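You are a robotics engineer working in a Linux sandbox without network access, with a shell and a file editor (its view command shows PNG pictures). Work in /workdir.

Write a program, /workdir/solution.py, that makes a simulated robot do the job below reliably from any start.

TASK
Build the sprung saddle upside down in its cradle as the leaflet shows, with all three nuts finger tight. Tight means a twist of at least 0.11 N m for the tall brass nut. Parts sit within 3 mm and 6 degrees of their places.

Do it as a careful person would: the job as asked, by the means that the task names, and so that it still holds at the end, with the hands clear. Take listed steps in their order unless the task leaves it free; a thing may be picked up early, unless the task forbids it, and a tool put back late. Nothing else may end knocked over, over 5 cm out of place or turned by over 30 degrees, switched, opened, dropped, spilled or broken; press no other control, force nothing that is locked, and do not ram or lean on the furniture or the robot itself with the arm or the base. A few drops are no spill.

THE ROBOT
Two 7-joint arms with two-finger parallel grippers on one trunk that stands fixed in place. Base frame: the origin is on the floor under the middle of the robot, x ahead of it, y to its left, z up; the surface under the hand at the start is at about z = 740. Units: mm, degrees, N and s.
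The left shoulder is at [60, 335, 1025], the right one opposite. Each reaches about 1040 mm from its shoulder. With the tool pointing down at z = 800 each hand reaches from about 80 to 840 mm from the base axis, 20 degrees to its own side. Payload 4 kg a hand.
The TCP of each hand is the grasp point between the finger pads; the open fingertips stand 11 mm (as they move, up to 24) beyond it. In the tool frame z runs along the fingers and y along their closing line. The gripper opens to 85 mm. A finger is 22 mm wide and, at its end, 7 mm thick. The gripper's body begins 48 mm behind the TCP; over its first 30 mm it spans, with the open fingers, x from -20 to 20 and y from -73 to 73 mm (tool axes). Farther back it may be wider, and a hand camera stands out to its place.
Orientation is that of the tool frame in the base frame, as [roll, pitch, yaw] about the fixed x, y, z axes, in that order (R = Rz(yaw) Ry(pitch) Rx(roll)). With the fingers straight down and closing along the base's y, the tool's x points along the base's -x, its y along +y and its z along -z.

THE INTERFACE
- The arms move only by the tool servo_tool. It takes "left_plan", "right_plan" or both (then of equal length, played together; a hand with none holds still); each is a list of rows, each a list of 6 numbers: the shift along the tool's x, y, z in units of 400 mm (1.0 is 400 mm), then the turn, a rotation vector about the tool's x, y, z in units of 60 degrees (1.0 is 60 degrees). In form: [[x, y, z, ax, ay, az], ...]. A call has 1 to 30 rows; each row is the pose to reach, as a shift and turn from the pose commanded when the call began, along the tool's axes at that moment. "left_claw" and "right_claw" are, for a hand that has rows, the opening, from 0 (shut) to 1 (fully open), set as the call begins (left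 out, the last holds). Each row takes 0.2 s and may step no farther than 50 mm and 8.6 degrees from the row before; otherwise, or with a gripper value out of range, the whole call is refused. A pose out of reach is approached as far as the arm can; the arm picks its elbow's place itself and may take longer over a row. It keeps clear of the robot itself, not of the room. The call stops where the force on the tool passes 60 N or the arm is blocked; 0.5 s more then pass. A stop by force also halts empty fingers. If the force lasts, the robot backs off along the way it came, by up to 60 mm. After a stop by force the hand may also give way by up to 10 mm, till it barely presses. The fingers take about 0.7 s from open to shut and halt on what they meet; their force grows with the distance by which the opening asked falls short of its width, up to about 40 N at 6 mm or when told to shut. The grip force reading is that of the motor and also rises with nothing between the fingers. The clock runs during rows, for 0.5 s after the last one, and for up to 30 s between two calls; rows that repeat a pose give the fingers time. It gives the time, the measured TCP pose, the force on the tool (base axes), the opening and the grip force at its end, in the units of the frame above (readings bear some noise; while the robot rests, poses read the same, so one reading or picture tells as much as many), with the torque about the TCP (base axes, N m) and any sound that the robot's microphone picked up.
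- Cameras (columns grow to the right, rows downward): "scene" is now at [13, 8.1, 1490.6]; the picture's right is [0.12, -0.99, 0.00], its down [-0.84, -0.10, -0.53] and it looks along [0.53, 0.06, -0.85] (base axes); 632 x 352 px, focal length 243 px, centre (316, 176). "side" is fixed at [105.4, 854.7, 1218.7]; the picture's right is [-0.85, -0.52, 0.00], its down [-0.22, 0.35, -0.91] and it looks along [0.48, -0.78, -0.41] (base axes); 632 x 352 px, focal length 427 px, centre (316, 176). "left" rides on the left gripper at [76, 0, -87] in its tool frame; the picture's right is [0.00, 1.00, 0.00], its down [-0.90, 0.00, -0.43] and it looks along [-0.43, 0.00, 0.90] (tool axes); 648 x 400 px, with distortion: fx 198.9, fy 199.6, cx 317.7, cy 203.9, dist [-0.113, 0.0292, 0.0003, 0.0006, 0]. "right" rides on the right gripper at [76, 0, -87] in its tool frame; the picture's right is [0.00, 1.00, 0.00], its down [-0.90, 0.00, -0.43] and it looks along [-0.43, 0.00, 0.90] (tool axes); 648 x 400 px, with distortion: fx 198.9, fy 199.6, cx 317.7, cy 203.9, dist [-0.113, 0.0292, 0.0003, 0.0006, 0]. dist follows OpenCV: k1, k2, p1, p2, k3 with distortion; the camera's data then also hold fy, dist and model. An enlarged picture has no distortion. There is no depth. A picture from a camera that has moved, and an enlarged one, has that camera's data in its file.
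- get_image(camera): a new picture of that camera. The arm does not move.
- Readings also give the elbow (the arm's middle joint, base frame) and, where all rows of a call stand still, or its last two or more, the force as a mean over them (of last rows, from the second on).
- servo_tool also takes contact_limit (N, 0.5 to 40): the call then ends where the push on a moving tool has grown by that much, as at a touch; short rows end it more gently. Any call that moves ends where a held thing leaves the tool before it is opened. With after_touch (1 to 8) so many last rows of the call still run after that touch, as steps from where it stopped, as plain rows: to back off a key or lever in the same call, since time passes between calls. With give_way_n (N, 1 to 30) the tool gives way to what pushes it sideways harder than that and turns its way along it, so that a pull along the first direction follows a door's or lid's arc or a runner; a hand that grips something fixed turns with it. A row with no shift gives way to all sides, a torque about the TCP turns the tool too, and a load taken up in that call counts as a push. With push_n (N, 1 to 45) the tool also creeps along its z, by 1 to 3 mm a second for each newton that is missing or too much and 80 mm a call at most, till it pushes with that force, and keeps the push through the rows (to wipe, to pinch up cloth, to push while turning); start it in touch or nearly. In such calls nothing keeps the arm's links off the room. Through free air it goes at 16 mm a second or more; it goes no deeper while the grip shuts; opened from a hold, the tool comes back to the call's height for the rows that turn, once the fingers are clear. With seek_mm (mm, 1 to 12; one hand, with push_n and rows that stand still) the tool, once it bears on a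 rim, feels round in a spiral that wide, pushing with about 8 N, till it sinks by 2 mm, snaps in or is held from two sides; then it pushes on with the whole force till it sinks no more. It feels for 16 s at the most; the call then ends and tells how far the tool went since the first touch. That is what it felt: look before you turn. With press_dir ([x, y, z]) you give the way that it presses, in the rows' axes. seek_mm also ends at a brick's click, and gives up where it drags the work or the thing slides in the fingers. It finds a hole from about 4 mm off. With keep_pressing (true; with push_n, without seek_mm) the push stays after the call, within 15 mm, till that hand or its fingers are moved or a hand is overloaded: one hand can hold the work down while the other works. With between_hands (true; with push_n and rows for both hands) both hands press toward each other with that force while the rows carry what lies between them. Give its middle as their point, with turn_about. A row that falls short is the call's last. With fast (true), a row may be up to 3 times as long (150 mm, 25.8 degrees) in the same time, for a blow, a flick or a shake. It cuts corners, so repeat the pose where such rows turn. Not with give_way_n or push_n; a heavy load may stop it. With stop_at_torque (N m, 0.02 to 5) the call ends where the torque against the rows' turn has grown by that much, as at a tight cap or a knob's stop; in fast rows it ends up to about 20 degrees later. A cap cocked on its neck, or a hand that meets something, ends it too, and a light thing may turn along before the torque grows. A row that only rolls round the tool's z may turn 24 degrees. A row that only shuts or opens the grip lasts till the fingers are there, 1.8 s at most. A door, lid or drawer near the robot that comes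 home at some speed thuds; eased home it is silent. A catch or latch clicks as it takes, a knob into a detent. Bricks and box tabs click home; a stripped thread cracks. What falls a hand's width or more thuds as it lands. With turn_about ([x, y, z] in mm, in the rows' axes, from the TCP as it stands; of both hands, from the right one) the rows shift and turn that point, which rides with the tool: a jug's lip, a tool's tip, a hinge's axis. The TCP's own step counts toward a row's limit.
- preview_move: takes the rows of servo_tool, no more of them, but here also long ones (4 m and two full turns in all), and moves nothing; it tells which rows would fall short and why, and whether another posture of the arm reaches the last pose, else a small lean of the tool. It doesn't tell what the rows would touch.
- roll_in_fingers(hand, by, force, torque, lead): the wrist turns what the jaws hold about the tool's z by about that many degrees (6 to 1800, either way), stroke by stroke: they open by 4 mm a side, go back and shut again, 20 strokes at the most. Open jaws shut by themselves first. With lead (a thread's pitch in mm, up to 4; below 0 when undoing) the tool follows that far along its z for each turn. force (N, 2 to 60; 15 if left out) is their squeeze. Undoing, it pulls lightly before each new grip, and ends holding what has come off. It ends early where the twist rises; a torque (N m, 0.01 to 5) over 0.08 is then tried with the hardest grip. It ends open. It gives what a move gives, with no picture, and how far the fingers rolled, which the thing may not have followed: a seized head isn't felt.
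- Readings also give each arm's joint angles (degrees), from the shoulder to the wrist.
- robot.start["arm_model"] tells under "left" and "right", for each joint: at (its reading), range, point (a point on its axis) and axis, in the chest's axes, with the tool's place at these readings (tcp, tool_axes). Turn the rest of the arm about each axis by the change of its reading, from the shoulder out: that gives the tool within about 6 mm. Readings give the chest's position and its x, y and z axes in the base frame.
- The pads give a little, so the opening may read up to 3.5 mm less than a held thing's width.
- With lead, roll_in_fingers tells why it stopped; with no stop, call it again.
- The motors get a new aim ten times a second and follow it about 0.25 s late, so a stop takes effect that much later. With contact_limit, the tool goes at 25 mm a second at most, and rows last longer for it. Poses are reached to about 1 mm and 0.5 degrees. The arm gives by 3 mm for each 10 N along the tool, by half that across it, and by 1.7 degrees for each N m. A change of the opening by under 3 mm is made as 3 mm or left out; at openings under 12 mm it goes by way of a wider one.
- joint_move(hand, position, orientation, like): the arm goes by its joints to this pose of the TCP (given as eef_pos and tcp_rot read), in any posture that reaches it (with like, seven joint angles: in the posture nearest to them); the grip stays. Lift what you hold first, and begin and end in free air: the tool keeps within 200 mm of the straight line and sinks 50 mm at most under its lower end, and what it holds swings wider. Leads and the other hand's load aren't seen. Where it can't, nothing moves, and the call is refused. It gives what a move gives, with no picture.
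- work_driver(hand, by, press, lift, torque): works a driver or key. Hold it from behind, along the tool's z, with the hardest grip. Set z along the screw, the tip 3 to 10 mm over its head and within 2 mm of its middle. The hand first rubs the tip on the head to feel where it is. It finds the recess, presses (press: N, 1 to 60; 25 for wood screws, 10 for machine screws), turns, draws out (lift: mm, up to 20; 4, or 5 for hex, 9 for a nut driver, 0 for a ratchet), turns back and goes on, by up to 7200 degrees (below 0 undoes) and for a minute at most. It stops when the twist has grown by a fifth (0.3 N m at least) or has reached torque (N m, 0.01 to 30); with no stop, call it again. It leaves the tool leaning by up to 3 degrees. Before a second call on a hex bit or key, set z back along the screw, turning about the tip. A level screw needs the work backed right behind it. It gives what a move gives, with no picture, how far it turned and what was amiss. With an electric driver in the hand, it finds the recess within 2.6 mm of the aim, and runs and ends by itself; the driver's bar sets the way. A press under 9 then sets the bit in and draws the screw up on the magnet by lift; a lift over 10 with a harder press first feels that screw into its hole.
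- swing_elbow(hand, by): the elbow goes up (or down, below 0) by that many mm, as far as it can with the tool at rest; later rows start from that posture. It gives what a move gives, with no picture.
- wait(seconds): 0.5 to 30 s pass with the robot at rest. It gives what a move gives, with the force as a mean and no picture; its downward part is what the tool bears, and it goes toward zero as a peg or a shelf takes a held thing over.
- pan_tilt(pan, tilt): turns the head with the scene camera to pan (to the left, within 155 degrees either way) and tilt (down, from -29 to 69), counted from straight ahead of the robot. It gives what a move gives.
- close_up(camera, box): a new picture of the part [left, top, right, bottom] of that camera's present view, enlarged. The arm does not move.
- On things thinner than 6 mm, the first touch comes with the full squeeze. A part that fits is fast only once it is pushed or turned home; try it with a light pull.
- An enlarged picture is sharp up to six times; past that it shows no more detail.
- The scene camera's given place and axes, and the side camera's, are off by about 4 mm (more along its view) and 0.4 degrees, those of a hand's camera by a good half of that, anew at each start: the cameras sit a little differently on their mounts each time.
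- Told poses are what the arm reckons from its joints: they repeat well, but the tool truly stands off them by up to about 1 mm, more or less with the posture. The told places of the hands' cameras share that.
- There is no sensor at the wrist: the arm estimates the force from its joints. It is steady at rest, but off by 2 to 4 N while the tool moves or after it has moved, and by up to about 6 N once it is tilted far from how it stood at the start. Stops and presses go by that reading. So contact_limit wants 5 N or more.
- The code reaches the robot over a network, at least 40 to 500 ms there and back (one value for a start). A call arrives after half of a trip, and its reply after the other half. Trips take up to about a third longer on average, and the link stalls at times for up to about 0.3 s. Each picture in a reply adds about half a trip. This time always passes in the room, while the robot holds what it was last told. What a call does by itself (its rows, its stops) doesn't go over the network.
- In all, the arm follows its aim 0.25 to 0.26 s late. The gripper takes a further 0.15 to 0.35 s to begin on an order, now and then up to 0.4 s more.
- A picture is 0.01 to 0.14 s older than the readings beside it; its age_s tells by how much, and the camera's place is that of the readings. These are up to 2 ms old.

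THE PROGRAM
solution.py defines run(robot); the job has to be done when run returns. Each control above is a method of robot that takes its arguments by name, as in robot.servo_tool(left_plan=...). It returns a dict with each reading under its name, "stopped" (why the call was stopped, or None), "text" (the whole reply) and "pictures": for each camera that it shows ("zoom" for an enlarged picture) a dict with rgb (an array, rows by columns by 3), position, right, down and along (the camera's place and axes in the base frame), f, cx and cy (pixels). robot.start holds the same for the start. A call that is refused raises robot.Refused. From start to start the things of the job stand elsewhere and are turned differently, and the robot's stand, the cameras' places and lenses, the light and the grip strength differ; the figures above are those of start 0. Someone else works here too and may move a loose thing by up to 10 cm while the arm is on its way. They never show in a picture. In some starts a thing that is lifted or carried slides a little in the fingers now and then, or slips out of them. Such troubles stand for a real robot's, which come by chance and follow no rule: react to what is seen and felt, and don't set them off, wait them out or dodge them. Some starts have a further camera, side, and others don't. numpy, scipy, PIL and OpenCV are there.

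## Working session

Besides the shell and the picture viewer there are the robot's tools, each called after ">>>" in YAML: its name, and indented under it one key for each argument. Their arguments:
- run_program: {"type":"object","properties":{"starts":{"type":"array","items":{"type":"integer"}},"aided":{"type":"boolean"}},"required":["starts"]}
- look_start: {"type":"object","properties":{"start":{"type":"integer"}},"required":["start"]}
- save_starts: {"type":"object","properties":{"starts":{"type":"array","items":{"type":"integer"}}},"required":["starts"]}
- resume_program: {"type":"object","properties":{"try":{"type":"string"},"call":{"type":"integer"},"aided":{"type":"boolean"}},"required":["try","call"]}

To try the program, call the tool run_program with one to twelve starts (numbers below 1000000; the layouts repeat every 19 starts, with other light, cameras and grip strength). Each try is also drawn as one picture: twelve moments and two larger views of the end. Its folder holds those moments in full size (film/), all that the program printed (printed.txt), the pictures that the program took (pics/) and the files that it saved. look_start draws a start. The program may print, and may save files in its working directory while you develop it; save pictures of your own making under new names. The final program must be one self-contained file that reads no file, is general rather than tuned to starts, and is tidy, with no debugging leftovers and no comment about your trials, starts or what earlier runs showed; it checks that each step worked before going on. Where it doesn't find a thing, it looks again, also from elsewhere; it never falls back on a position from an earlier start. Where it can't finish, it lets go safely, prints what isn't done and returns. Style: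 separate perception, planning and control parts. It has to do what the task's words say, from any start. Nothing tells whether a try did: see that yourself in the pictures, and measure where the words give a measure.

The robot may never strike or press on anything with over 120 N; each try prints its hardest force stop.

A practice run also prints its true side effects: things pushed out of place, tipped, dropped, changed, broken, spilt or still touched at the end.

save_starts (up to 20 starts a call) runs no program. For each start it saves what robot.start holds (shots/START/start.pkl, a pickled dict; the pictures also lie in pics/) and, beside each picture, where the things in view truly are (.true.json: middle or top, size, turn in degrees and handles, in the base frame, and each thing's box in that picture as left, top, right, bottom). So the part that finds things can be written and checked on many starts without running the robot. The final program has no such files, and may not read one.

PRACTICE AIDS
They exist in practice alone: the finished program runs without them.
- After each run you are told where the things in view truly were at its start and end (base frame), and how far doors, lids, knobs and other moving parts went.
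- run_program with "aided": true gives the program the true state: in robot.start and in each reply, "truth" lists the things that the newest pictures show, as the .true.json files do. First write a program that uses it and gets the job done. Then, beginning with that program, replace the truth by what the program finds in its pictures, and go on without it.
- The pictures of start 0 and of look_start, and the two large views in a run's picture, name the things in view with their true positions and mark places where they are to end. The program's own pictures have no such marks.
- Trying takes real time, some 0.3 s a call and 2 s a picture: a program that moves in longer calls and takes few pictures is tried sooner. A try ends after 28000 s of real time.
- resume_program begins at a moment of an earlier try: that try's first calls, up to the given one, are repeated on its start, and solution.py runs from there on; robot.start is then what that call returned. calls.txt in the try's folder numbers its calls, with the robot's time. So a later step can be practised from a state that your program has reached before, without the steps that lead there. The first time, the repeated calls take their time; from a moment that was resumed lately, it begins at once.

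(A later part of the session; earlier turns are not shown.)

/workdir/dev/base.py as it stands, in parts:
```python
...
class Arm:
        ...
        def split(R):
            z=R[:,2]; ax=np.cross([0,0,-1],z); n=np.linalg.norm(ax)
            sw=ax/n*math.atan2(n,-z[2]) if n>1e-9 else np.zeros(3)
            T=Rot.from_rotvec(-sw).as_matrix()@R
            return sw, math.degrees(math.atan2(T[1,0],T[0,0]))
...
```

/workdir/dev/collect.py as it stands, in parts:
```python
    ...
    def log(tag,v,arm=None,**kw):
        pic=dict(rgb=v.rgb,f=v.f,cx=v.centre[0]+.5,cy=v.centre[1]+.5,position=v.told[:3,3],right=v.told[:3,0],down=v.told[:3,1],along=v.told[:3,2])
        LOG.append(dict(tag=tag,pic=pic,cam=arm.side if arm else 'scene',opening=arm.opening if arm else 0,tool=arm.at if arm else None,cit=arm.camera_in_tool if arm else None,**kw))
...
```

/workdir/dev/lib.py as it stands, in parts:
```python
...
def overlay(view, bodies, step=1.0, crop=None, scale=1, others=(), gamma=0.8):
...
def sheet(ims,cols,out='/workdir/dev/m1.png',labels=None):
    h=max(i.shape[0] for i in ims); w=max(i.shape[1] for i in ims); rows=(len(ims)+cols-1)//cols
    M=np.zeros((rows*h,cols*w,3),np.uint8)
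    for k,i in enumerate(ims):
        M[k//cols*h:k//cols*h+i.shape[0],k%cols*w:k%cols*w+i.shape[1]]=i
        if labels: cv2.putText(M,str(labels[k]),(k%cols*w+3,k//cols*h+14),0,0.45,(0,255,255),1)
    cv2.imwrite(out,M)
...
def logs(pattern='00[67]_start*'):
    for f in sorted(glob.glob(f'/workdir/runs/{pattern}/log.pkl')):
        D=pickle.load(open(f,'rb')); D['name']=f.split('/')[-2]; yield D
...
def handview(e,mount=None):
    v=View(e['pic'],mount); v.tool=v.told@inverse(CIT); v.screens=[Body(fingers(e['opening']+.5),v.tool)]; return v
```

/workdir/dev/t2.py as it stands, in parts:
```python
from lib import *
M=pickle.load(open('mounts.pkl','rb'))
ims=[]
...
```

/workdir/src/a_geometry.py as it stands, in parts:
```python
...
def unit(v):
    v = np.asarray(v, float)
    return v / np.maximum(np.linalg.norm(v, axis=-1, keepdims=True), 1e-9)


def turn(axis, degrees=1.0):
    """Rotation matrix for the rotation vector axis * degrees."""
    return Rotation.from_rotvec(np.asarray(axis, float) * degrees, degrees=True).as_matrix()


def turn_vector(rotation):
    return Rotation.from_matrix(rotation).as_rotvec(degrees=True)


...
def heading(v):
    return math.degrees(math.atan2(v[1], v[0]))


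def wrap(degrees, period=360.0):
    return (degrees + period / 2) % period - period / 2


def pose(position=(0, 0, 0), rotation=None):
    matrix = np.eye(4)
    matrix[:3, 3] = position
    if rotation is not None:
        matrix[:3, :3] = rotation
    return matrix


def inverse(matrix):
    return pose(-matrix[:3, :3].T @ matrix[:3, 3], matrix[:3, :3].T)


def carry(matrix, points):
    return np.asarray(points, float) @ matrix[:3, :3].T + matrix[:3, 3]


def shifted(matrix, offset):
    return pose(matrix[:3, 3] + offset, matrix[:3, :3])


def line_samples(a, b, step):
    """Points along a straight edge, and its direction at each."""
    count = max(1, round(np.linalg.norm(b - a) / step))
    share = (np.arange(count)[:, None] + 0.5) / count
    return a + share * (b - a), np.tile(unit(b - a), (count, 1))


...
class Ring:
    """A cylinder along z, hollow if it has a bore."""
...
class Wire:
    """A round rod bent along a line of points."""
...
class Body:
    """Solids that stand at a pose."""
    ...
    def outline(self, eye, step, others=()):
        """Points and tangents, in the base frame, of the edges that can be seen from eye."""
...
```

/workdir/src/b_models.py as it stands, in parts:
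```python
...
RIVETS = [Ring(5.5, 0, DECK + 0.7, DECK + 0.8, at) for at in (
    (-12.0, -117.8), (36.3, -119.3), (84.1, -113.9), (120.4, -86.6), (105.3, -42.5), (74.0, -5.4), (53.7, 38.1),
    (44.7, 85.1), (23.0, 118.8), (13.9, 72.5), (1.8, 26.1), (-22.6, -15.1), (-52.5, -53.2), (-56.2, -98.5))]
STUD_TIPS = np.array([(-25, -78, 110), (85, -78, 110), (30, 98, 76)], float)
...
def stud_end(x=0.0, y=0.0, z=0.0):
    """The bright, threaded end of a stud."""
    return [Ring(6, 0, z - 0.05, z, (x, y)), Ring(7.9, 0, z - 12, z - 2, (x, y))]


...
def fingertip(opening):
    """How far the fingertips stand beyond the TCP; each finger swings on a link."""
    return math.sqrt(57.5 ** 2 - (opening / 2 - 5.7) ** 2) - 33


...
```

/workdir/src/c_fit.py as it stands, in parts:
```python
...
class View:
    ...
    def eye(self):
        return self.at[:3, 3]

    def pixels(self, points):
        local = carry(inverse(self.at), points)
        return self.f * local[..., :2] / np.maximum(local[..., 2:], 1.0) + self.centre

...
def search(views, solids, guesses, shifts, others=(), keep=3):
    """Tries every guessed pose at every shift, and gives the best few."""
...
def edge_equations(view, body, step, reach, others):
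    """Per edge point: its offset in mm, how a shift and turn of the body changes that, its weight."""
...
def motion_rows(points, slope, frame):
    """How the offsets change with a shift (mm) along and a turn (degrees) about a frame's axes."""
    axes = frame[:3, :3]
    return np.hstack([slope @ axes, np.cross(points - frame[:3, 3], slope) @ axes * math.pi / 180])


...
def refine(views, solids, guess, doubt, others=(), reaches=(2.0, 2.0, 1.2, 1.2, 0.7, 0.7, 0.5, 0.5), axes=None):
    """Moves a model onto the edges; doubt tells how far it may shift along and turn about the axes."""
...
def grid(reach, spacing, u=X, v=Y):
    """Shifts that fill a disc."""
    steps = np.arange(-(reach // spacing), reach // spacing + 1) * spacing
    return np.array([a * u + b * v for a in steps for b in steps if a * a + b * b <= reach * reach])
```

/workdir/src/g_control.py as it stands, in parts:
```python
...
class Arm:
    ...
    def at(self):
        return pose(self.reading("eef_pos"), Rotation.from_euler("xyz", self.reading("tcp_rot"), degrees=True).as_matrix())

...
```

View /workdir/dev/m1.png

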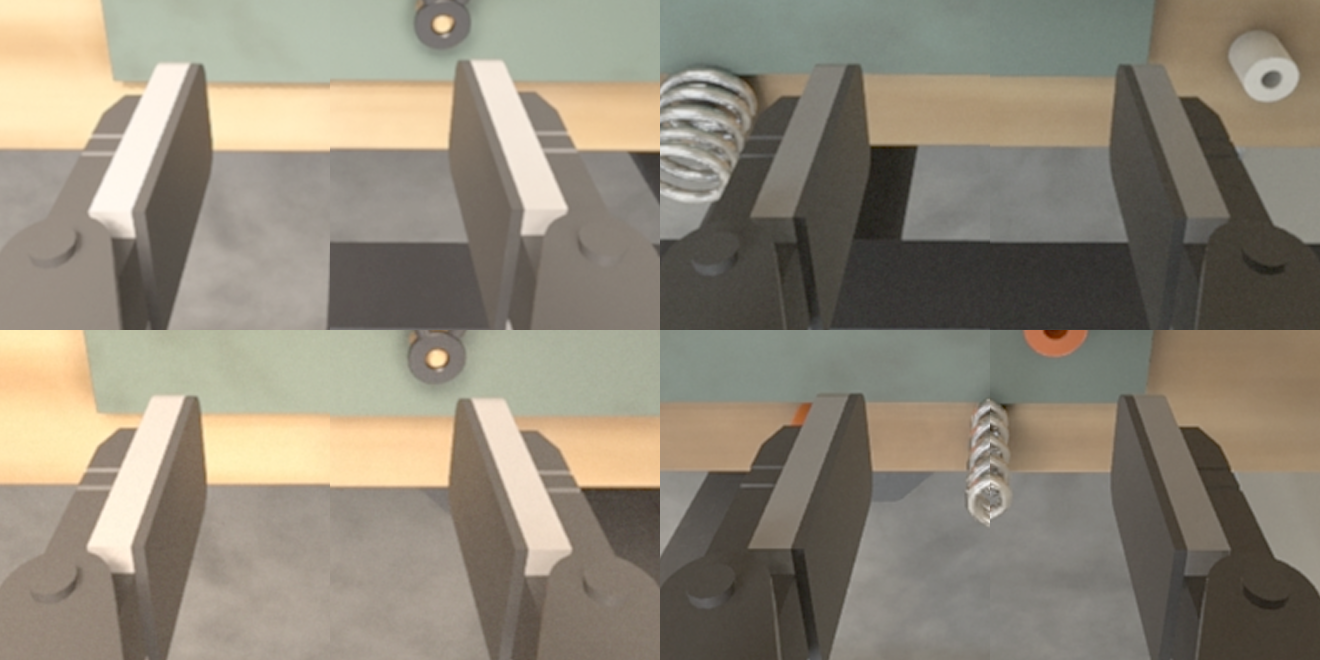

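```bash
cd /workdir/dev; cat > t3.py <<'E'
from lib import *
class Lines:
    def __init__(s,segs): s.segs=np.array(segs,float)
    def hides(s,points,rays,reach): return np.zeros(len(points),bool)
    def edges(s,eye,step): return [line_samples(a,b,step) for a,b in s.segs]
def pads(o,p):
    h=o/2; t=fingertip(o)+p['k85']*(o>80)+p['k20']*(o<30); h+=p['h85']*(o>80)+p['h20']*(o<30); S=[]
    for s in (1,-1):
        a,b,c=s*(h+p['a']),s*(h+p['b']),s*(h+p['c']); w=11
        S+=[[(w,c,t-34),(w,c,t-3)],[(w,b,t-34),(w,b,t-3)],[(w,b+s*.7,t+p['t1']),(w,b+s*4.7,t+p['t1'])],[(w,b+s*.7,t+p['L']),(w,b+s*4.7,t+p['L'])],
            [(-8,a,t+p['t2']),(8,a,t+p['t2'])],[(p['w2'],a,t-25),(p['w2'],a,t-3)]]
    return [Lines(S)]
p=dict(a=0,b=1.3,c=7.,t1=0,t2=0,L=-37.5,w2=-11,k85=0,k20=0,h85=0,h20=0); keys=list(p)
SM=RIVETS+[s for t in STUD_TIPS for s in stud_end(*t)]
sets=[]
cube=np.array(list(itertools.product(np.arange(-5,5.1,1),repeat=3)))
for D in logs('007*'):
    for cam in ('left','right'):
        F=[(handview(e),e['opening']) for e in D['log'] if e['tag']=='fingers' and e['cam']==cam]
        for v,o in F: v.screens=[]
        v,o=F[1]
        f=search([v],pads(o,p),[v.tool],cube)[0]
        f=refine([v],pads(o,p),f.at,(2,2,2,.3,.3,.3),reaches=(1,1,.7,.7,.5,.5))
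        m=inverse(v.told)@v.tool@inverse(f.at)@v.told
        vs=[handview(e,m) for e in D['log'] if e['tag']=='saddle' and e['cam']==cam]
        sets.append(dict(name=D['name'],cam=cam,F=F,vs=vs,m=m,s=pose(D['B']),B=D['B'],f0=f.score))
def mvec(m): return np.r_[m[:3,3],turn_vector(m[:3,:3])]
for it,reach in enumerate((1,1,1,.8,.8,.6,.6,.5,.5,.5)):
    n=len(keys); N=np.zeros((n+12*len(sets),)*2); g=np.zeros(len(N)); N[:n,:n]+=np.eye(n)*1e-2
    for i,S in enumerate(sets):
        idx=np.r_[np.arange(n),n+12*i+np.arange(12)]; sc=[];sf=[]
        for v,o in S['F']:
            v.mount=S['m']; body=Body(pads(o,p),v.tool)
            pts,off,sl,w=edge_equations(v,body,1.,reach,())
            allp=lambda q: carry(v.tool,np.vstack([e[0] for e in pads(o,q)[0].edges(0,1.)]))
            base=allp(p); from scipy.spatial import cKDTree; k=cKDTree(base).query(pts)[1]
            J=np.array([((allp({**p,key:p[key]+1e-3})-base)[k]*sl).sum(1)/1e-3 for key in keys]).T
            A=np.hstack([J,np.zeros((len(pts),6)),-motion_rows(pts,sl,v.at)]); w=w/.3**2
            N[np.ix_(idx,idx)]+=A.T@(A*w[:,None]); g[idx]+=A.T@(off*w); sf.append(np.sqrt(w*.09).mean())
        for v in S['vs']:
            v.mount=S['m']; pts,off,sl,w=edge_equations(v,Body(SM,S['s']),1.,reach*2.5,())
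            A=np.hstack([np.zeros((len(pts),n)),motion_rows(pts,sl,pose(S['s'][:3,3])),-motion_rows(pts,sl,v.at)]); sc.append(np.sqrt(w).mean()); w=w/.5**2
            N[np.ix_(idx,idx)]+=A.T@(A*w[:,None]); g[idx]+=A.T@(off*w)
        pr=1/np.square([1,1,.6,.1,.1,.3,1.7,1.7,1.7,.2,.2,.2]); j=idx[n:]
        N[j,j]+=pr; g[j]-=pr*np.r_[mvec(inverse(pose(S['B']))@S['s']),mvec(S['m'])]
        S['sc']=np.mean(sc); S['sf']=np.mean(sf)
    x=np.linalg.solve(N,g)
    for k,key in enumerate(keys): p[key]+=x[k]
    for i,S in enumerate(sets):
        d=x[n+12*i:n+12*i+12]; S['s']=pose(S['s'][:3,3]+d[:3],turn(d[3:6])@S['s'][:3,:3]); S['m']=S['m']@pose(d[6:9],turn(d[9:]))
    if it%3==0: print({k:round(float(v),2) for k,v in p.items()})
for S in sets: print(S['name'],S['cam'],round(S['f0'],2),round(S['sf'],2),round(S['sc'],2),mvec(S['m']),mvec(inverse(pose(S['B']))@S['s']))
print('mean',np.mean([mvec(S['m']) for S in sets],0),np.mean([mvec(inverse(pose(S['B']))@S['s']) for S in sets],0))
pickle.dump({(S['name'],S['cam']):(S['m'],S['s']) for S in sets},open('mounts.pkl','wb'))
sheet([overlay(v,[Body(pads(o,p),v.tool)],step=1.5) for S in sets[:2] for v,o in S['F'][:2]],2)
E
time python3 t3.py
```

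```text
{'a': 0.06, 'b': 1.53, 'c': 6.78, 't1': -0.84, 't2': 0.25, 'L': -37.59, 'w2': -11.02, 'k85': -0.09, 'k20': 0.01, 'h85': 0.13, 'h20': 0.01}
{'a': 0.02, 'b': 1.53, 'c': 6.69, 't1': -2.59, 't2': 0.13, 'L': -37.41, 'w2': -10.88, 'k85': -0.08, 'k20': -0.01, 'h85': 0.12, 'h20': 0.04}
{'a': 0.02, 'b': 1.53, 'c': 6.69, 't1': -2.98, 't2': 0.18, 'L': -37.36, 'w2': -10.89, 'k85': -0.09, 'k20': 0.01, 'h85': 0.12, 'h20': 0.04}
{'a': 0.02, 'b': 1.52, 'c': 6.69, 't1': -3.09, 't2': 0.21, 'L': -37.33, 'w2': -10.9, 'k85': -0.11, 'k20': 0.02, 'h85': 0.12, 'h20': 0.04}
007_start19 left 0.43 0.84 0.73 [-0.88 -1.04  2.41 -0.08 -0.01 -0.24] [ 0.12 -0.53 -0.29  0.1  -0.13 -0.07]
007_start19 right 0.5 0.82 0.76 [ 0.8  -0.69  1.62 -0.06 -0.11 -0.05] [ 0.08  0.56 -0.71  0.19 -0.08  0.03]
007_start20 left 0.48 0.8 0.74 [-1.61 -2.01  2.4  -0.08 -0.22  0.07] [ 0.85  1.78 -0.04  0.26 -0.01 -0.03]
007_start20 right 0.49 0.72 0.83 [-1.79  1.99 -1.2   0.12  0.01 -0.19] [-0.02  1.15 -1.13  0.31 -0.05 -0.09]
007_start22 left 0.5 0.77 0.77 [ 1.72  1.01 -3.52 -0.01 -0.01 -0.  ] [-0.36  0.72 -0.32  0.02 -0.2   0.03]
007_start22 right 0.49 0.79 0.79 [ 2.63  0.85  2.37 -0.06  0.09 -0.  ] [ 0.52 -0.26 -0.9   0.08 -0.11 -0.04]
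007_start23 left 0.52 0.85 0.76 [ 2.27 -0.21 -3.73 -0.16 -0.01 -0.06] [-0.5   0.81 -0.31  0.17 -0.14 -0.03]
007_start23 right 0.51 0.75 0.8 [ 1.95  0.5  -3.54  0.1   0.21  0.21] [ 0.58  0.94 -0.31  0.28 -0.19  0.1 ]
007_start24 left 0.59 0.73 0.74 [-0.27  0.8   0.95 -0.18 -0.13 -0.12] [ 0.05 -1.56 -0.92  0.04 -0.07 -0.03]
007_start24 right 0.48 0.75 0.76 [ 0.45  0.45 -0.01 -0.06  0.18  0.07] [-0.03  0.09 -0.59  0.08 -0.08 -0.1 ]
007_start25 left 0.53 0.9 0.8 [ 2.65 -0.5   1.2   0.02  0.13  0.09] [ 1.57 -0.38 -0.35  0.12 -0.23  0.03]
007_start25 right 0.5 0.69 0.8 [-2.17 -0.71 -1.25  0.1   0.09  0.25] [ 0.52  0.51 -1.01  0.15 -0.13 -0.04]
007_start26 left 0.39 0.85 0.78 [-0.22 -0.51  0.23  0.18  0.04 -0.01] [ 1.17 -0.52 -0.53  0.13 -0.09 -0.09]
007_start26 right 0.53 0.78 0.81 [-0.71  2.91  2.71 -0.03 -0.    0.27] [-0.07  0.95 -0.6   0.22 -0.06 -0.04]
007_start29 left 0.51 0.85 0.79 [ 0.83  0.39 -0.61  0.32 -0.1  -0.15] [ 1.   -0.42 -1.25  0.08 -0.08  0.08]
007_start29 right 0.44 0.74 0.75 [ 1.69 -0.94  2.38  0.04 -0.03 -0.32] [-0.15  0.61 -1.39  0.17 -0.12  0.29]
007_start31 left 0.55 0.86 0.79 [ 0.92  0.94  0.6   0.08 -0.02 -0.18] [ 0.81 -1.55 -0.61  0.16 -0.06 -0.07]
007_start31 right 0.5 0.73 0.82 [-0.09 -1.05 -3.41  0.04 -0.1   0.13] [ 0.04  0.12 -0.46  0.17 -0.1  -0.02]
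007_start35 left 0.45 0.77 0.78 [-0.72  0.93 -2.74 -0.   -0.04 -0.01] [-0.99 -0.36  0.55  0.01 -0.07 -0.04]
007_start35 right 0.44 0.88 0.81 [ 0.89 -1.26 -0.48  0.32 -0.11 -0.03] [ 0.26  0.07 -0.55  0.1  -0.05 -0.08]
mean [ 0.42  0.09 -0.18  0.03 -0.01 -0.01] [ 0.27  0.14 -0.59  0.14 -0.1  -0.01]
real	0m12.727s
user	0m11.458s
sys	0m1.457s
```

View /workdir/dev/m1.png

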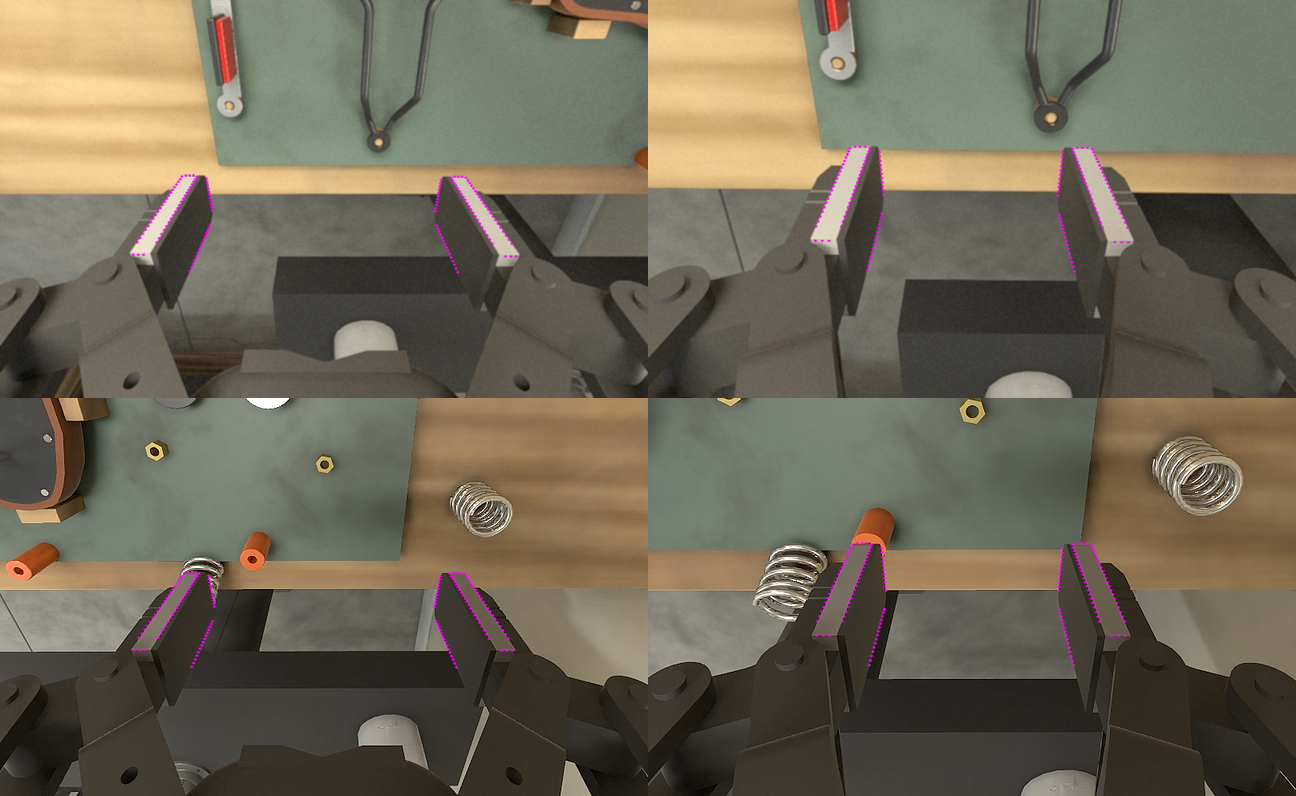

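```bash
cd /workdir/dev; cat > t4.py <<'E'
from lib import *
exec(open('t3.py').read().split("p=dict(a=0")[0].split('\n',1)[1])
p=dict(a=0,b=1.5,c=6.7,t1=-3.1,t2=0.2,L=-37.35,w2=-10.9,k85=0,k20=0,h85=0,h20=0)
M=pickle.load(open('mounts.pkl','rb'))
feat=np.array([[*r.at[:2],r.high] for r in RIVETS]+list(STUD_TIPS)); feat0=feat.copy()
def solids(k): x,y,z=feat[k]; return [Ring(5.5,0,z-.1,z,(x,y))] if k<14 else stud_end(x,y,z)
sets=[]
for D in logs('007*'):
    for cam in ('left','right'):
        F=[(handview(e),e['opening']) for e in D['log'] if e['tag']=='fingers' and e['cam']==cam]
        for v,o in F: v.screens=[]
        E=[e for e in D['log'] if e['tag']=='saddle' and e['cam']==cam]; vs=[handview(e) for e in E]
        off=np.mean([v.tool[:3,3]-e['tool'][:3,3] for v,e in zip(vs,E)],0)
        m,s=M[D['name'],cam]
        sets.append(dict(name=D['name'],cam=cam,F=F,vs=vs,m=m,s=s,B=D['B']+off))
def mvec(m): return np.r_[m[:3,3],turn_vector(m[:3,:3])]
for it,reach in enumerate((.6,.6,.5,.5,.5,.5)):
    n=3*17; N=np.zeros((n+12*len(sets),)*2); g=np.zeros(len(N)); N[:n,:n]+=np.eye(n)*1e-1
    for i,S in enumerate(sets):
        idx=np.r_[np.arange(n),n+12*i+np.arange(12)]; sc=[];sf=[]
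        for v,o in S['F']:
            v.mount=S['m']; pts,off,sl,w=edge_equations(v,Body(pads(o,p),v.tool),1.,reach,())
            A=np.hstack([np.zeros((len(pts),n+6)),-motion_rows(pts,sl,v.at)]); w=w/.3**2
            N[np.ix_(idx,idx)]+=A.T@(A*w[:,None]); g[idx]+=A.T@(off*w)
        for v in S['vs']:
            v.mount=S['m']
            for k in range(17):
                pts,off,sl,w=edge_equations(v,Body(solids(k),S['s']),1.,reach*2.5,())
                if not len(pts): continue
                A=np.hstack([np.zeros((len(pts),n)),motion_rows(pts,sl,pose(S['s'][:3,3])),-motion_rows(pts,sl,v.at)]); A[:,3*k:3*k+3]=sl; sc.append(np.sqrt(w).mean()); w=w/.5**2
                N[np.ix_(idx,idx)]+=A.T@(A*w[:,None]); g[idx]+=A.T@(off*w)
        pr=1/np.square([.6,.6,.4,.05,.05,.1,1.7,1.7,1.7,.2,.2,.2]); j=idx[n:]
        N[j,j]+=pr; g[j]-=pr*np.r_[mvec(inverse(pose(S['B']))@S['s']),mvec(S['m'])]
        S['sc']=np.mean(sc)
    x=np.linalg.solve(N,g); feat+=x[:n].reshape(-1,3)
    for i,S in enumerate(sets):
        d=x[n+12*i:n+12*i+12]; S['s']=pose(S['s'][:3,3]+d[:3],turn(d[3:6])@S['s'][:3,:3]); S['m']=S['m']@pose(d[6:9],turn(d[9:]))
print(np.hstack([feat,feat-feat0]))
for S in sets: print(S['name'],S['cam'],round(S['sc'],2),mvec(S['m']),mvec(inverse(pose(S['B']))@S['s']))
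pickle.dump({(S['name'],S['cam']):(S['m'],S['s']) for S in sets},open('mounts.pkl','wb'))
E
time python3 t4.py
```

```text
[[ -11.77 -117.34   39.84    0.23    0.46   -0.96]
 [  36.38 -118.94   39.95    0.08    0.36   -0.85]
 [  84.05 -113.51   39.86   -0.05    0.39   -0.94]
 [ 120.29  -86.37   39.91   -0.11    0.23   -0.89]
 [ 105.2   -42.36   40.17   -0.1     0.14   -0.63]
 [  74.06   -5.32   40.27    0.06    0.08   -0.53]
 [  53.89   38.18   40.12    0.19    0.08   -0.68]
 [  44.91   85.55   39.95    0.21    0.45   -0.85]
 [  23.54  119.41   39.6     0.54    0.61   -1.2 ]
 [  14.05   72.95   39.88    0.15    0.45   -0.92]
 [   2.06   26.19   40.05    0.26    0.09   -0.75]
 [ -22.3   -14.91   39.96    0.3     0.19   -0.84]
 [ -52.1   -52.95   39.93    0.4     0.25   -0.87]
 [ -55.77  -98.06   39.87    0.43    0.44   -0.93]
 [ -25.03  -77.88  108.62   -0.03    0.12   -1.38]
 [  85.11  -77.83  108.61    0.11    0.17   -1.39]
 [  29.98   98.3    74.81   -0.02    0.3    -1.19]]
007_start19 left 0.81 [-0.83 -1.06  2.73 -0.08 -0.02 -0.22] [ 0.01  0.07 -0.2  -0.02 -0.01 -0.07]
007_start19 right 0.8 [ 0.76 -0.62  1.87 -0.04 -0.1  -0.06] [-0.05  0.2   0.16  0.04  0.02  0.03]
007_start20 left 0.81 [-1.59 -1.89  2.51 -0.06 -0.23  0.08] [-0.71  1.03  0.24  0.08  0.06 -0.02]
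007_start20 right 0.91 [-1.87  1.97 -0.82  0.13  0.04 -0.23] [-0.14  0.63 -0.21  0.11  0.03 -0.02]
007_start22 left 0.82 [ 1.75  1.05 -3.25  0.01 -0.02  0.01] [ 0.3  -0.45 -0.13 -0.09 -0.07  0.03]
007_start22 right 0.85 [ 2.59  0.86  2.61 -0.05  0.11 -0.01] [ 0.37 -0.31  0.15 -0.04  0.   -0.03]
007_start23 left 0.84 [ 2.3  -0.16 -3.55 -0.15 -0.02 -0.03] [ 0.15  0.29  0.15  0.01 -0.03 -0.04]
007_start23 right 0.87 [ 1.94  0.5  -3.26  0.1   0.21  0.23] [ 0.32  0.6   0.42  0.09 -0.06  0.1 ]
007_start24 left 0.78 [-0.24  0.77  1.29 -0.17 -0.14 -0.12] [ 0.24 -0.73 -0.68 -0.05  0.02 -0.01]
007_start24 right 0.83 [ 0.42  0.45  0.34 -0.05  0.19  0.06] [-0.1   0.1   0.23 -0.06  0.   -0.07]
007_start25 left 0.85 [ 2.64 -0.43  1.43  0.04  0.13  0.09] [ 0.27 -0.17 -0.07 -0.01 -0.09  0.05]
007_start25 right 0.86 [-2.25 -0.67 -0.99  0.11  0.11  0.23] [ 0.25  0.16 -0.2  -0.   -0.02 -0.02]
007_start26 left 0.86 [-0.23 -0.56  0.56  0.17  0.04 -0.02] [ 0.07 -0.15 -0.33 -0.01  0.02 -0.05]
007_start26 right 0.88 [-0.76  2.96  2.96 -0.01  0.01  0.26] [-0.21  0.41  0.49  0.06  0.02 -0.02]
007_start29 left 0.88 [ 0.9   0.37 -0.28  0.33 -0.12 -0.11] [-0.02 -0.42 -0.93 -0.04  0.02  0.06]
007_start29 right 0.8 [ 1.7  -0.89  2.68  0.07 -0.04 -0.28] [-0.22  0.45 -0.44  0.02 -0.02  0.26]
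007_start31 left 0.87 [ 0.89  0.92  0.92  0.08 -0.01 -0.19] [-0.31 -1.27 -0.54  0.02  0.02 -0.03]
007_start31 right 0.9 [-0.11 -1.01 -3.17  0.05 -0.09  0.12] [-0.18 -0.23  0.61  0.01  0.    0.  ]
007_start35 left 0.84 [-0.62  1.01 -2.65  0.01 -0.07  0.04] [-0.04 -0.17  1.09 -0.09 -0.   -0.07]
007_start35 right 0.87 [ 0.89 -1.21 -0.26  0.33 -0.11 -0.02] [-0.01 -0.03  0.18 -0.05  0.03 -0.07]
real	0m8.623s
user	0m8.028s
sys	0m0.790s
```

```bash
cd /workdir/dev; cat > t2.py <<'E'
from lib import *
M=pickle.load(open('mounts.pkl','rb'))
ims=[];lab=[]
for D in logs('007_start*'):
  if D['name'][-2:] not in('31','19','24','26'): continue
  for e in D['log']:
    if e['tag']=='part' and 'coil' in e['thing']['name']:
        v=handview(e,M[D['name'],e['cam']][0]); t=e['thing']
        ims.append(overlay(v,[],crop=(t['centre'],38),scale=320,gamma=.9)); lab.append(f"{D['name'][-2:]} {t['yaw']} {t['tilt']}")
sheet(ims,4,labels=lab); print(t)
E
python3 t2.py
```

```text
{'name': 'chrome coil spring', 'centre': [501.0, -308.0, 760.0], 'size': [42.0, 42.0, 46.0], 'yaw': -166.0, 'tilt': 90, 'foot_top_z': [735.0, 786.0]}
```

View /workdir/dev/m1.png

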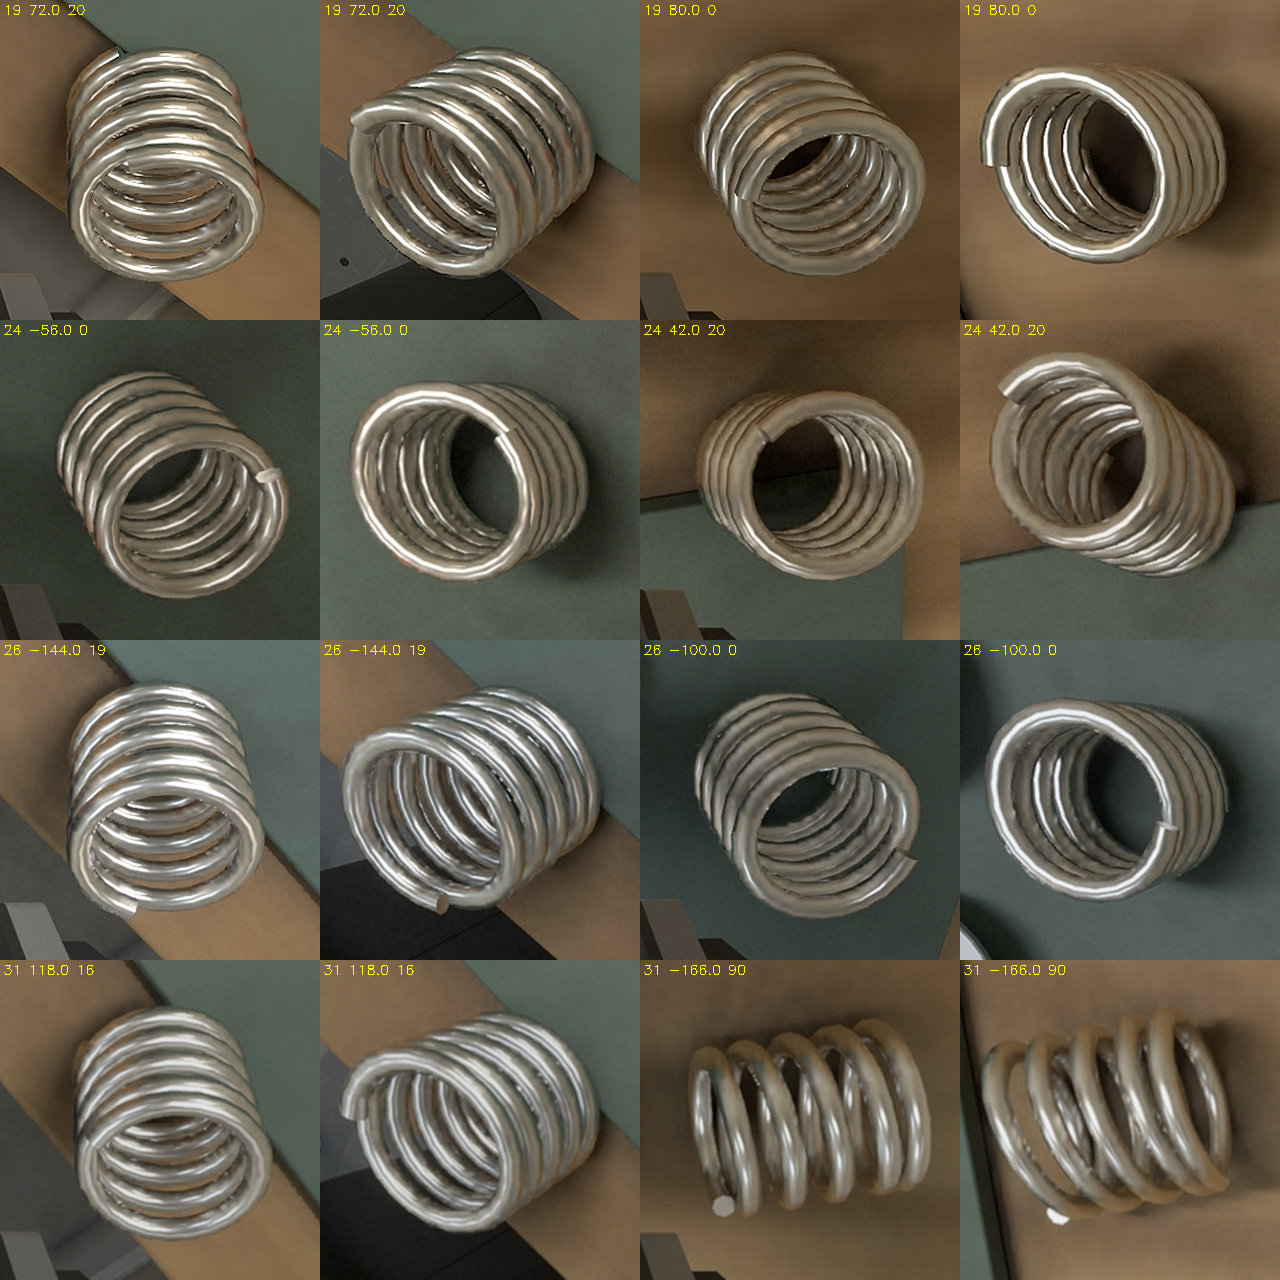

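```bash
cd /workdir/dev; cat > t5.py <<'E'
from lib import *
M=pickle.load(open('mounts.pkl','rb'))
def helix(p):
    t=np.linspace(0,5,91); z=np.interp(t,[0,.5,1,1.5,2.5],[p['z0'],p['z1'],p['z2'],p['z3'],0])-np.interp(5-t,[0,.5,1,1.5,2.5],[p['z0'],p['z1'],p['z2'],p['z3'],0])
    return [Wire(np.column_stack([p['R']*np.cos(2*np.pi*t),p['R']*np.sin(2*np.pi*t),z]),p['d'])]
p=dict(R=18.5,d=5,z0=-20.5,z1=-18,z2=-14,z3=-9.3)
S=[]
for D in logs('007_start*'):
    E=[e for e in D['log'] if e['tag']=='part' and 'coil' in e['thing']['name'] and e['thing']['tilt']==0]
    for a,b in zip(E[::2],E[1::2]):
        vs=[handview(e,M[D['name'],'right'][0]) for e in (a,b)]; t=a['thing']
        fs=search(vs,helix(p),[pose(t['centre'],turn(Z,t['yaw']+k)) for k in range(0,360,20)],grid(2,1))
        f=refine(vs,helix(p),fs[0].at,(1,1,.5,.3,.3,15),reaches=(1.5,1,1,.7,.7,.5))
        print(D['name'],round(fs[0].score,2),round(f.score,2),f.at[:3,3]-t['centre'],round(wrap(heading(f.at[:3,0])-t['yaw'])))
        S.append([vs,f.at,t])
pickle.dump([(s[1]) for s in S],open('sp.pkl','wb'))
sheet([overlay(v,[Body(helix(p),at)],step=1.5,crop=(t['centre'],38),scale=320,gamma=.9) for vs,at,t in S[:4] for v in vs],4)
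E
time python3 t5.py
```

```text
007_start19 0.88 0.39 [-0.03  0.2   0.11] 1
007_start20 0.79 0.35 [-0.92  0.77 -0.44] 57
007_start20 0.8 0.32 [-0.12  0.05 -0.31] 0
007_start22 0.87 0.36 [ 0.04 -0.93  0.12] 0
007_start22 0.87 0.36 [ 0.02 -1.09 -0.07] 0
007_start23 0.79 0.34 [0.21 0.07 0.52] 0
007_start23 0.75 0.35 [ 0.91 -0.12 -0.31] 1
007_start24 0.81 0.33 [-0.08 -0.2   0.16] -39
007_start26 0.84 0.34 [-0.06 -0.04 -0.02] 0
007_start29 0.86 0.36 [ 0.16 -0.05 -0.24] 1
007_start29 0.88 0.33 [ 0.91 -0.07 -0.26] -2
007_start35 0.89 0.36 [ 0.83 -0.09  0.03] 3
real	0m5.591s
user	0m4.930s
sys	0m0.825s
```

View /workdir/dev/m1.png

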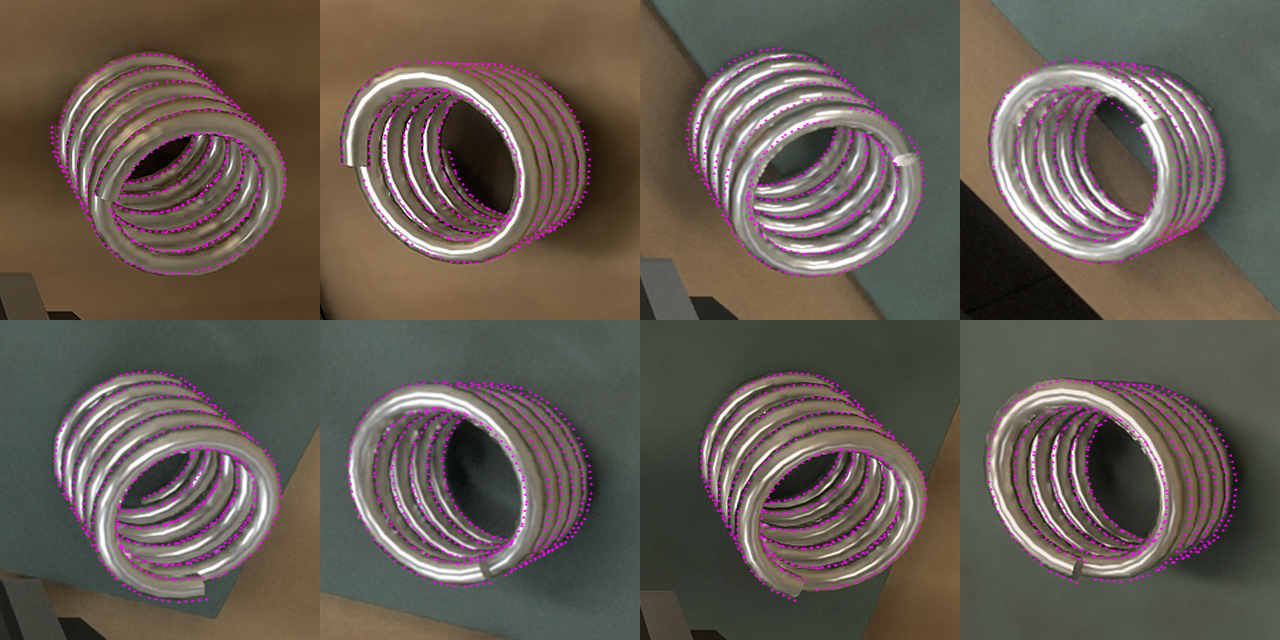

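```bash
cd /workdir/dev; cat > t5.py <<'E'
from lib import *
from scipy.spatial import cKDTree
M=pickle.load(open('mounts.pkl','rb'))
K=[0,.25,.5,.75,1,1.5,2.5]
def helix(p):
    t=np.linspace(0,5,91); zs=[p[f'z{i}'] for i in range(6)]+[0]; z=np.interp(t,K,zs)-np.interp(5-t,K,zs)
    return [Wire(np.column_stack([p['R']*np.cos(2*np.pi*t),p['R']*np.sin(2*np.pi*t),z]),p['d'])]
p=dict(R=18.2,d=4.8,z0=-20.5,z1=-19.3,z2=-18,z3=-16,z4=-14,z5=-9.3); keys=list(p)
S=[]
for D in logs('007_start*'):
    E=[e for e in D['log'] if e['tag']=='part' and 'coil' in e['thing']['name'] and e['thing']['tilt']==0]
    for a,b in zip(E[::2],E[1::2]):
        vs=[handview(e,M[D['name'],'right'][0]) for e in (a,b)]; t=a['thing']
        S.append([vs,pose(t['centre'],turn(Z,t['yaw'])),t])
for reach in (1.2,1.2,1,1,.8,.8,.6,.6,.5,.5,.5,.5):
    n=len(keys); N=np.eye(n+3*len(S))*1.; g=np.zeros(len(N)); sc=[]
    for i,(vs,at,t) in enumerate(S):
        idx=np.r_[np.arange(n),n+3*i+np.arange(3)]
        for v in vs:
            pts,off,sl,w=edge_equations(v,Body(helix(p),at),1.5,reach,())
            eye=carry(inverse(at),v.eye)
            def allp(q):
                W=helix(q)[0]; sh=np.linspace(0,1,8,endpoint=False)[:,None,None]; P=(W.starts+sh*W.spans).reshape(-1,3); T=np.tile(W.spans,(8,1))
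                a=W.radius*unit(np.cross(T,eye-P)); return carry(at,np.vstack([P+a,P-a]))
            base=allp(p); k=cKDTree(base).query(pts)[1]
            J=np.array([((allp({**p,key:p[key]+1e-3})-base)[k]*sl).sum(1)/1e-3 for key in keys]).T
            A=np.hstack([J,sl]); sc.append(np.sqrt(w).mean()); w=w/.3**2
            N[np.ix_(idx,idx)]+=A.T@(A*w[:,None]); g[idx]+=A.T@(off*w)
    x=np.linalg.solve(N,g)*1.3
    for k,key in enumerate(keys): p[key]+=x[k]
    for i,s in enumerate(S): s[1]=shifted(s[1],x[n+3*i:n+3*i+3])
    print(round(np.mean(sc),3),{k:round(float(v),2) for k,v in p.items()})
print(np.array([at[:3,3]-t['centre'] for vs,at,t in S]))
sheet([overlay(v,[Body(helix(p),at)],step=2.5,crop=(t['centre'],34),scale=430,gamma=.9) for vs,at,t in S[:3] for v in vs],3)
E
time python3 t5.py
```

```text
0.545 {'R': 18.2, 'd': 4.78, 'z0': -20.39, 'z1': -19.24, 'z2': -18.04, 'z3': -16.14, 'z4': -14.07, 'z5': -9.31}
0.554 {'R': 18.19, 'd': 4.77, 'z0': -20.29, 'z1': -19.2, 'z2': -18.06, 'z3': -16.26, 'z4': -14.14, 'z5': -9.33}
0.507 {'R': 18.19, 'd': 4.77, 'z0': -20.23, 'z1': -19.17, 'z2': -18.07, 'z3': -16.33, 'z4': -14.19, 'z5': -9.36}
0.512 {'R': 18.19, 'd': 4.77, 'z0': -20.16, 'z1': -19.15, 'z2': -18.06, 'z3': -16.39, 'z4': -14.26, 'z5': -9.39}
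0.449 {'R': 18.19, 'd': 4.78, 'z0': -20.11, 'z1': -19.13, 'z2': -18.04, 'z3': -16.4, 'z4': -14.31, 'z5': -9.41}
0.451 {'R': 18.19, 'd': 4.78, 'z0': -20.05, 'z1': -19.13, 'z2': -18.03, 'z3': -16.42, 'z4': -14.36, 'z5': -9.44}
0.384 {'R': 18.18, 'd': 4.79, 'z0': -20.01, 'z1': -19.12, 'z2': -18.0, 'z3': -16.41, 'z4': -14.4, 'z5': -9.47}
0.386 {'R': 18.18, 'd': 4.79, 'z0': -19.96, 'z1': -19.12, 'z2': -17.98, 'z3': -16.41, 'z4': -14.44, 'z5': -9.49}
0.379 {'R': 18.18, 'd': 4.8, 'z0': -19.92, 'z1': -19.12, 'z2': -17.95, 'z3': -16.41, 'z4': -14.47, 'z5': -9.53}
0.38 {'R': 18.18, 'd': 4.8, 'z0': -19.88, 'z1': -19.12, 'z2': -17.92, 'z3': -16.41, 'z4': -14.51, 'z5': -9.56}
0.382 {'R': 18.18, 'd': 4.81, 'z0': -19.83, 'z1': -19.13, 'z2': -17.89, 'z3': -16.41, 'z4': -14.55, 'z5': -9.6}
0.384 {'R': 18.18, 'd': 4.82, 'z0': -19.77, 'z1': -19.13, 'z2': -17.86, 'z3': -16.41, 'z4': -14.6, 'z5': -9.64}
[[ 0.08 -0.01  0.36]
 [ 0.02  0.01 -0.12]
 [-0.03  0.14 -0.06]
 [ 0.12 -0.03 -0.13]
 [ 0.16 -0.21  0.23]
 [ 0.3   0.11 -0.32]
 [ 0.12 -0.22 -0.1 ]
 [ 0.   -0.41  0.22]
 [ 0.14  0.09  0.13]
 [ 0.37 -0.31 -0.2 ]
 [ 0.04 -0.16 -0.21]
 [ 0.15  0.01  0.24]]
real	0m2.591s
user	0m2.587s
sys	0m0.194s
```

View /workdir/dev/m1.png

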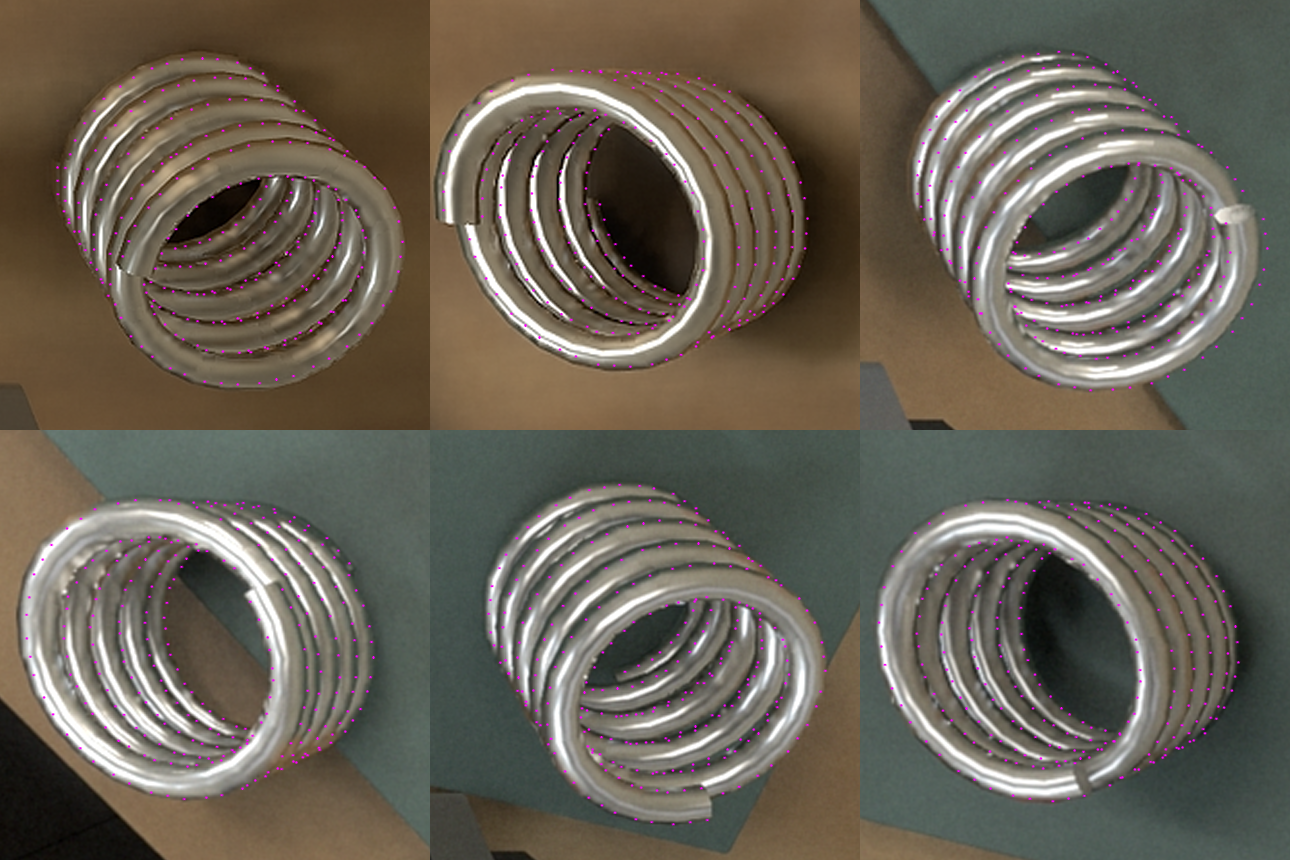

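```bash
cd /workdir/dev; cat > t6.py <<'E'
from lib import *
from scipy.optimize import minimize
M=pickle.load(open('mounts.pkl','rb'))
K=np.array([0,.5,1,1.5,2.5,3.5,4,4.5,5])
def helix(x):
    t=np.linspace(0,5,91); z=np.interp(t,K,x[2:])
    return [Wire(np.column_stack([x[0]*np.cos(2*np.pi*t),x[0]*np.sin(2*np.pi*t),z]),x[1])]
x=np.array([18.3,4.9,-20.5,-18.3,-15,-10,0,10,15,18.3,20.5])
S=[]
for D in logs('007_start*'):
    E=[e for e in D['log'] if e['tag']=='part' and 'coil' in e['thing']['name'] and e['thing']['tilt']==0]
    for a,b in zip(E[::2],E[1::2]):
        vs=[handview(e,M[D['name'],'right'][0]) for e in (a,b)]; t=a['thing']
        c=np.array(t['centre']); c[2]+=M[D['name'],'right'][1][2,3]-749
        S.append([vs,pose(c,turn(Z,t['yaw'])),t])
def darkness(v):
    if not hasattr(v,'dk'):
        g=np.log(v.rgb.astype(np.float32).mean(2)+20); v.dk=cv2.GaussianBlur(g,(0,0),1.2)-cv2.GaussianBlur(g,(0,0),5)
    return v.dk
def score(x,S,grid_=grid(.6,.3)):
    tot=[]
    for vs,at,t in S:
        s=0
        for v in vs:
            pts,_,_=v.outline(Body(helix(x),at),2.5)
            s=s+cv2.remap(darkness(v),v.pixels(pts+grid_[:,None]).astype(np.float32),None,cv2.INTER_LINEAR).mean(1)
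        tot.append(s.min())
    return np.mean(tot)
best=score(x,S); print(best)
for step in (.8,.4,.4,.2,.2):
    for i in range(len(x)):
        for d in (1,-1):
            while True:
                y=x.copy(); y[i]+=d*step*(.4 if i<2 else 1); s=score(y,S)
                if s<best: best,x=s,y
                else: break
    print(round(best,4),x)
sheet([overlay(v,[Body(helix(x),at)],step=2,crop=(t['centre'],34),scale=430,gamma=.9) for vs,at,t in S[:3] for v in vs],3)
E
time python3 t6.py
```

```text
-0.23445648
-0.2978 [ 18.3    5.22 -22.9  -23.1  -15.8  -10.     0.    10.    16.6   19.1   20.5 ]
-0.3071 [ 18.3    5.22 -22.1  -21.9  -15.4   -9.6    0.4   10.4   16.2   19.5   20.5 ]
-0.3092 [ 18.3    5.38 -21.7  -21.5  -15.4   -9.6    0.4   10.4   16.2   19.5   20.5 ]
-0.3097 [ 18.3    5.38 -21.7  -21.5  -15.4   -9.6    0.6   10.6   16.    19.7   20.5 ]
-0.3106 [ 18.22   5.38 -21.7  -21.5  -15.2   -9.6    0.6   10.6   16.    19.5   20.5 ]
real	0m7.879s
user	0m7.726s
sys	0m0.198s
```

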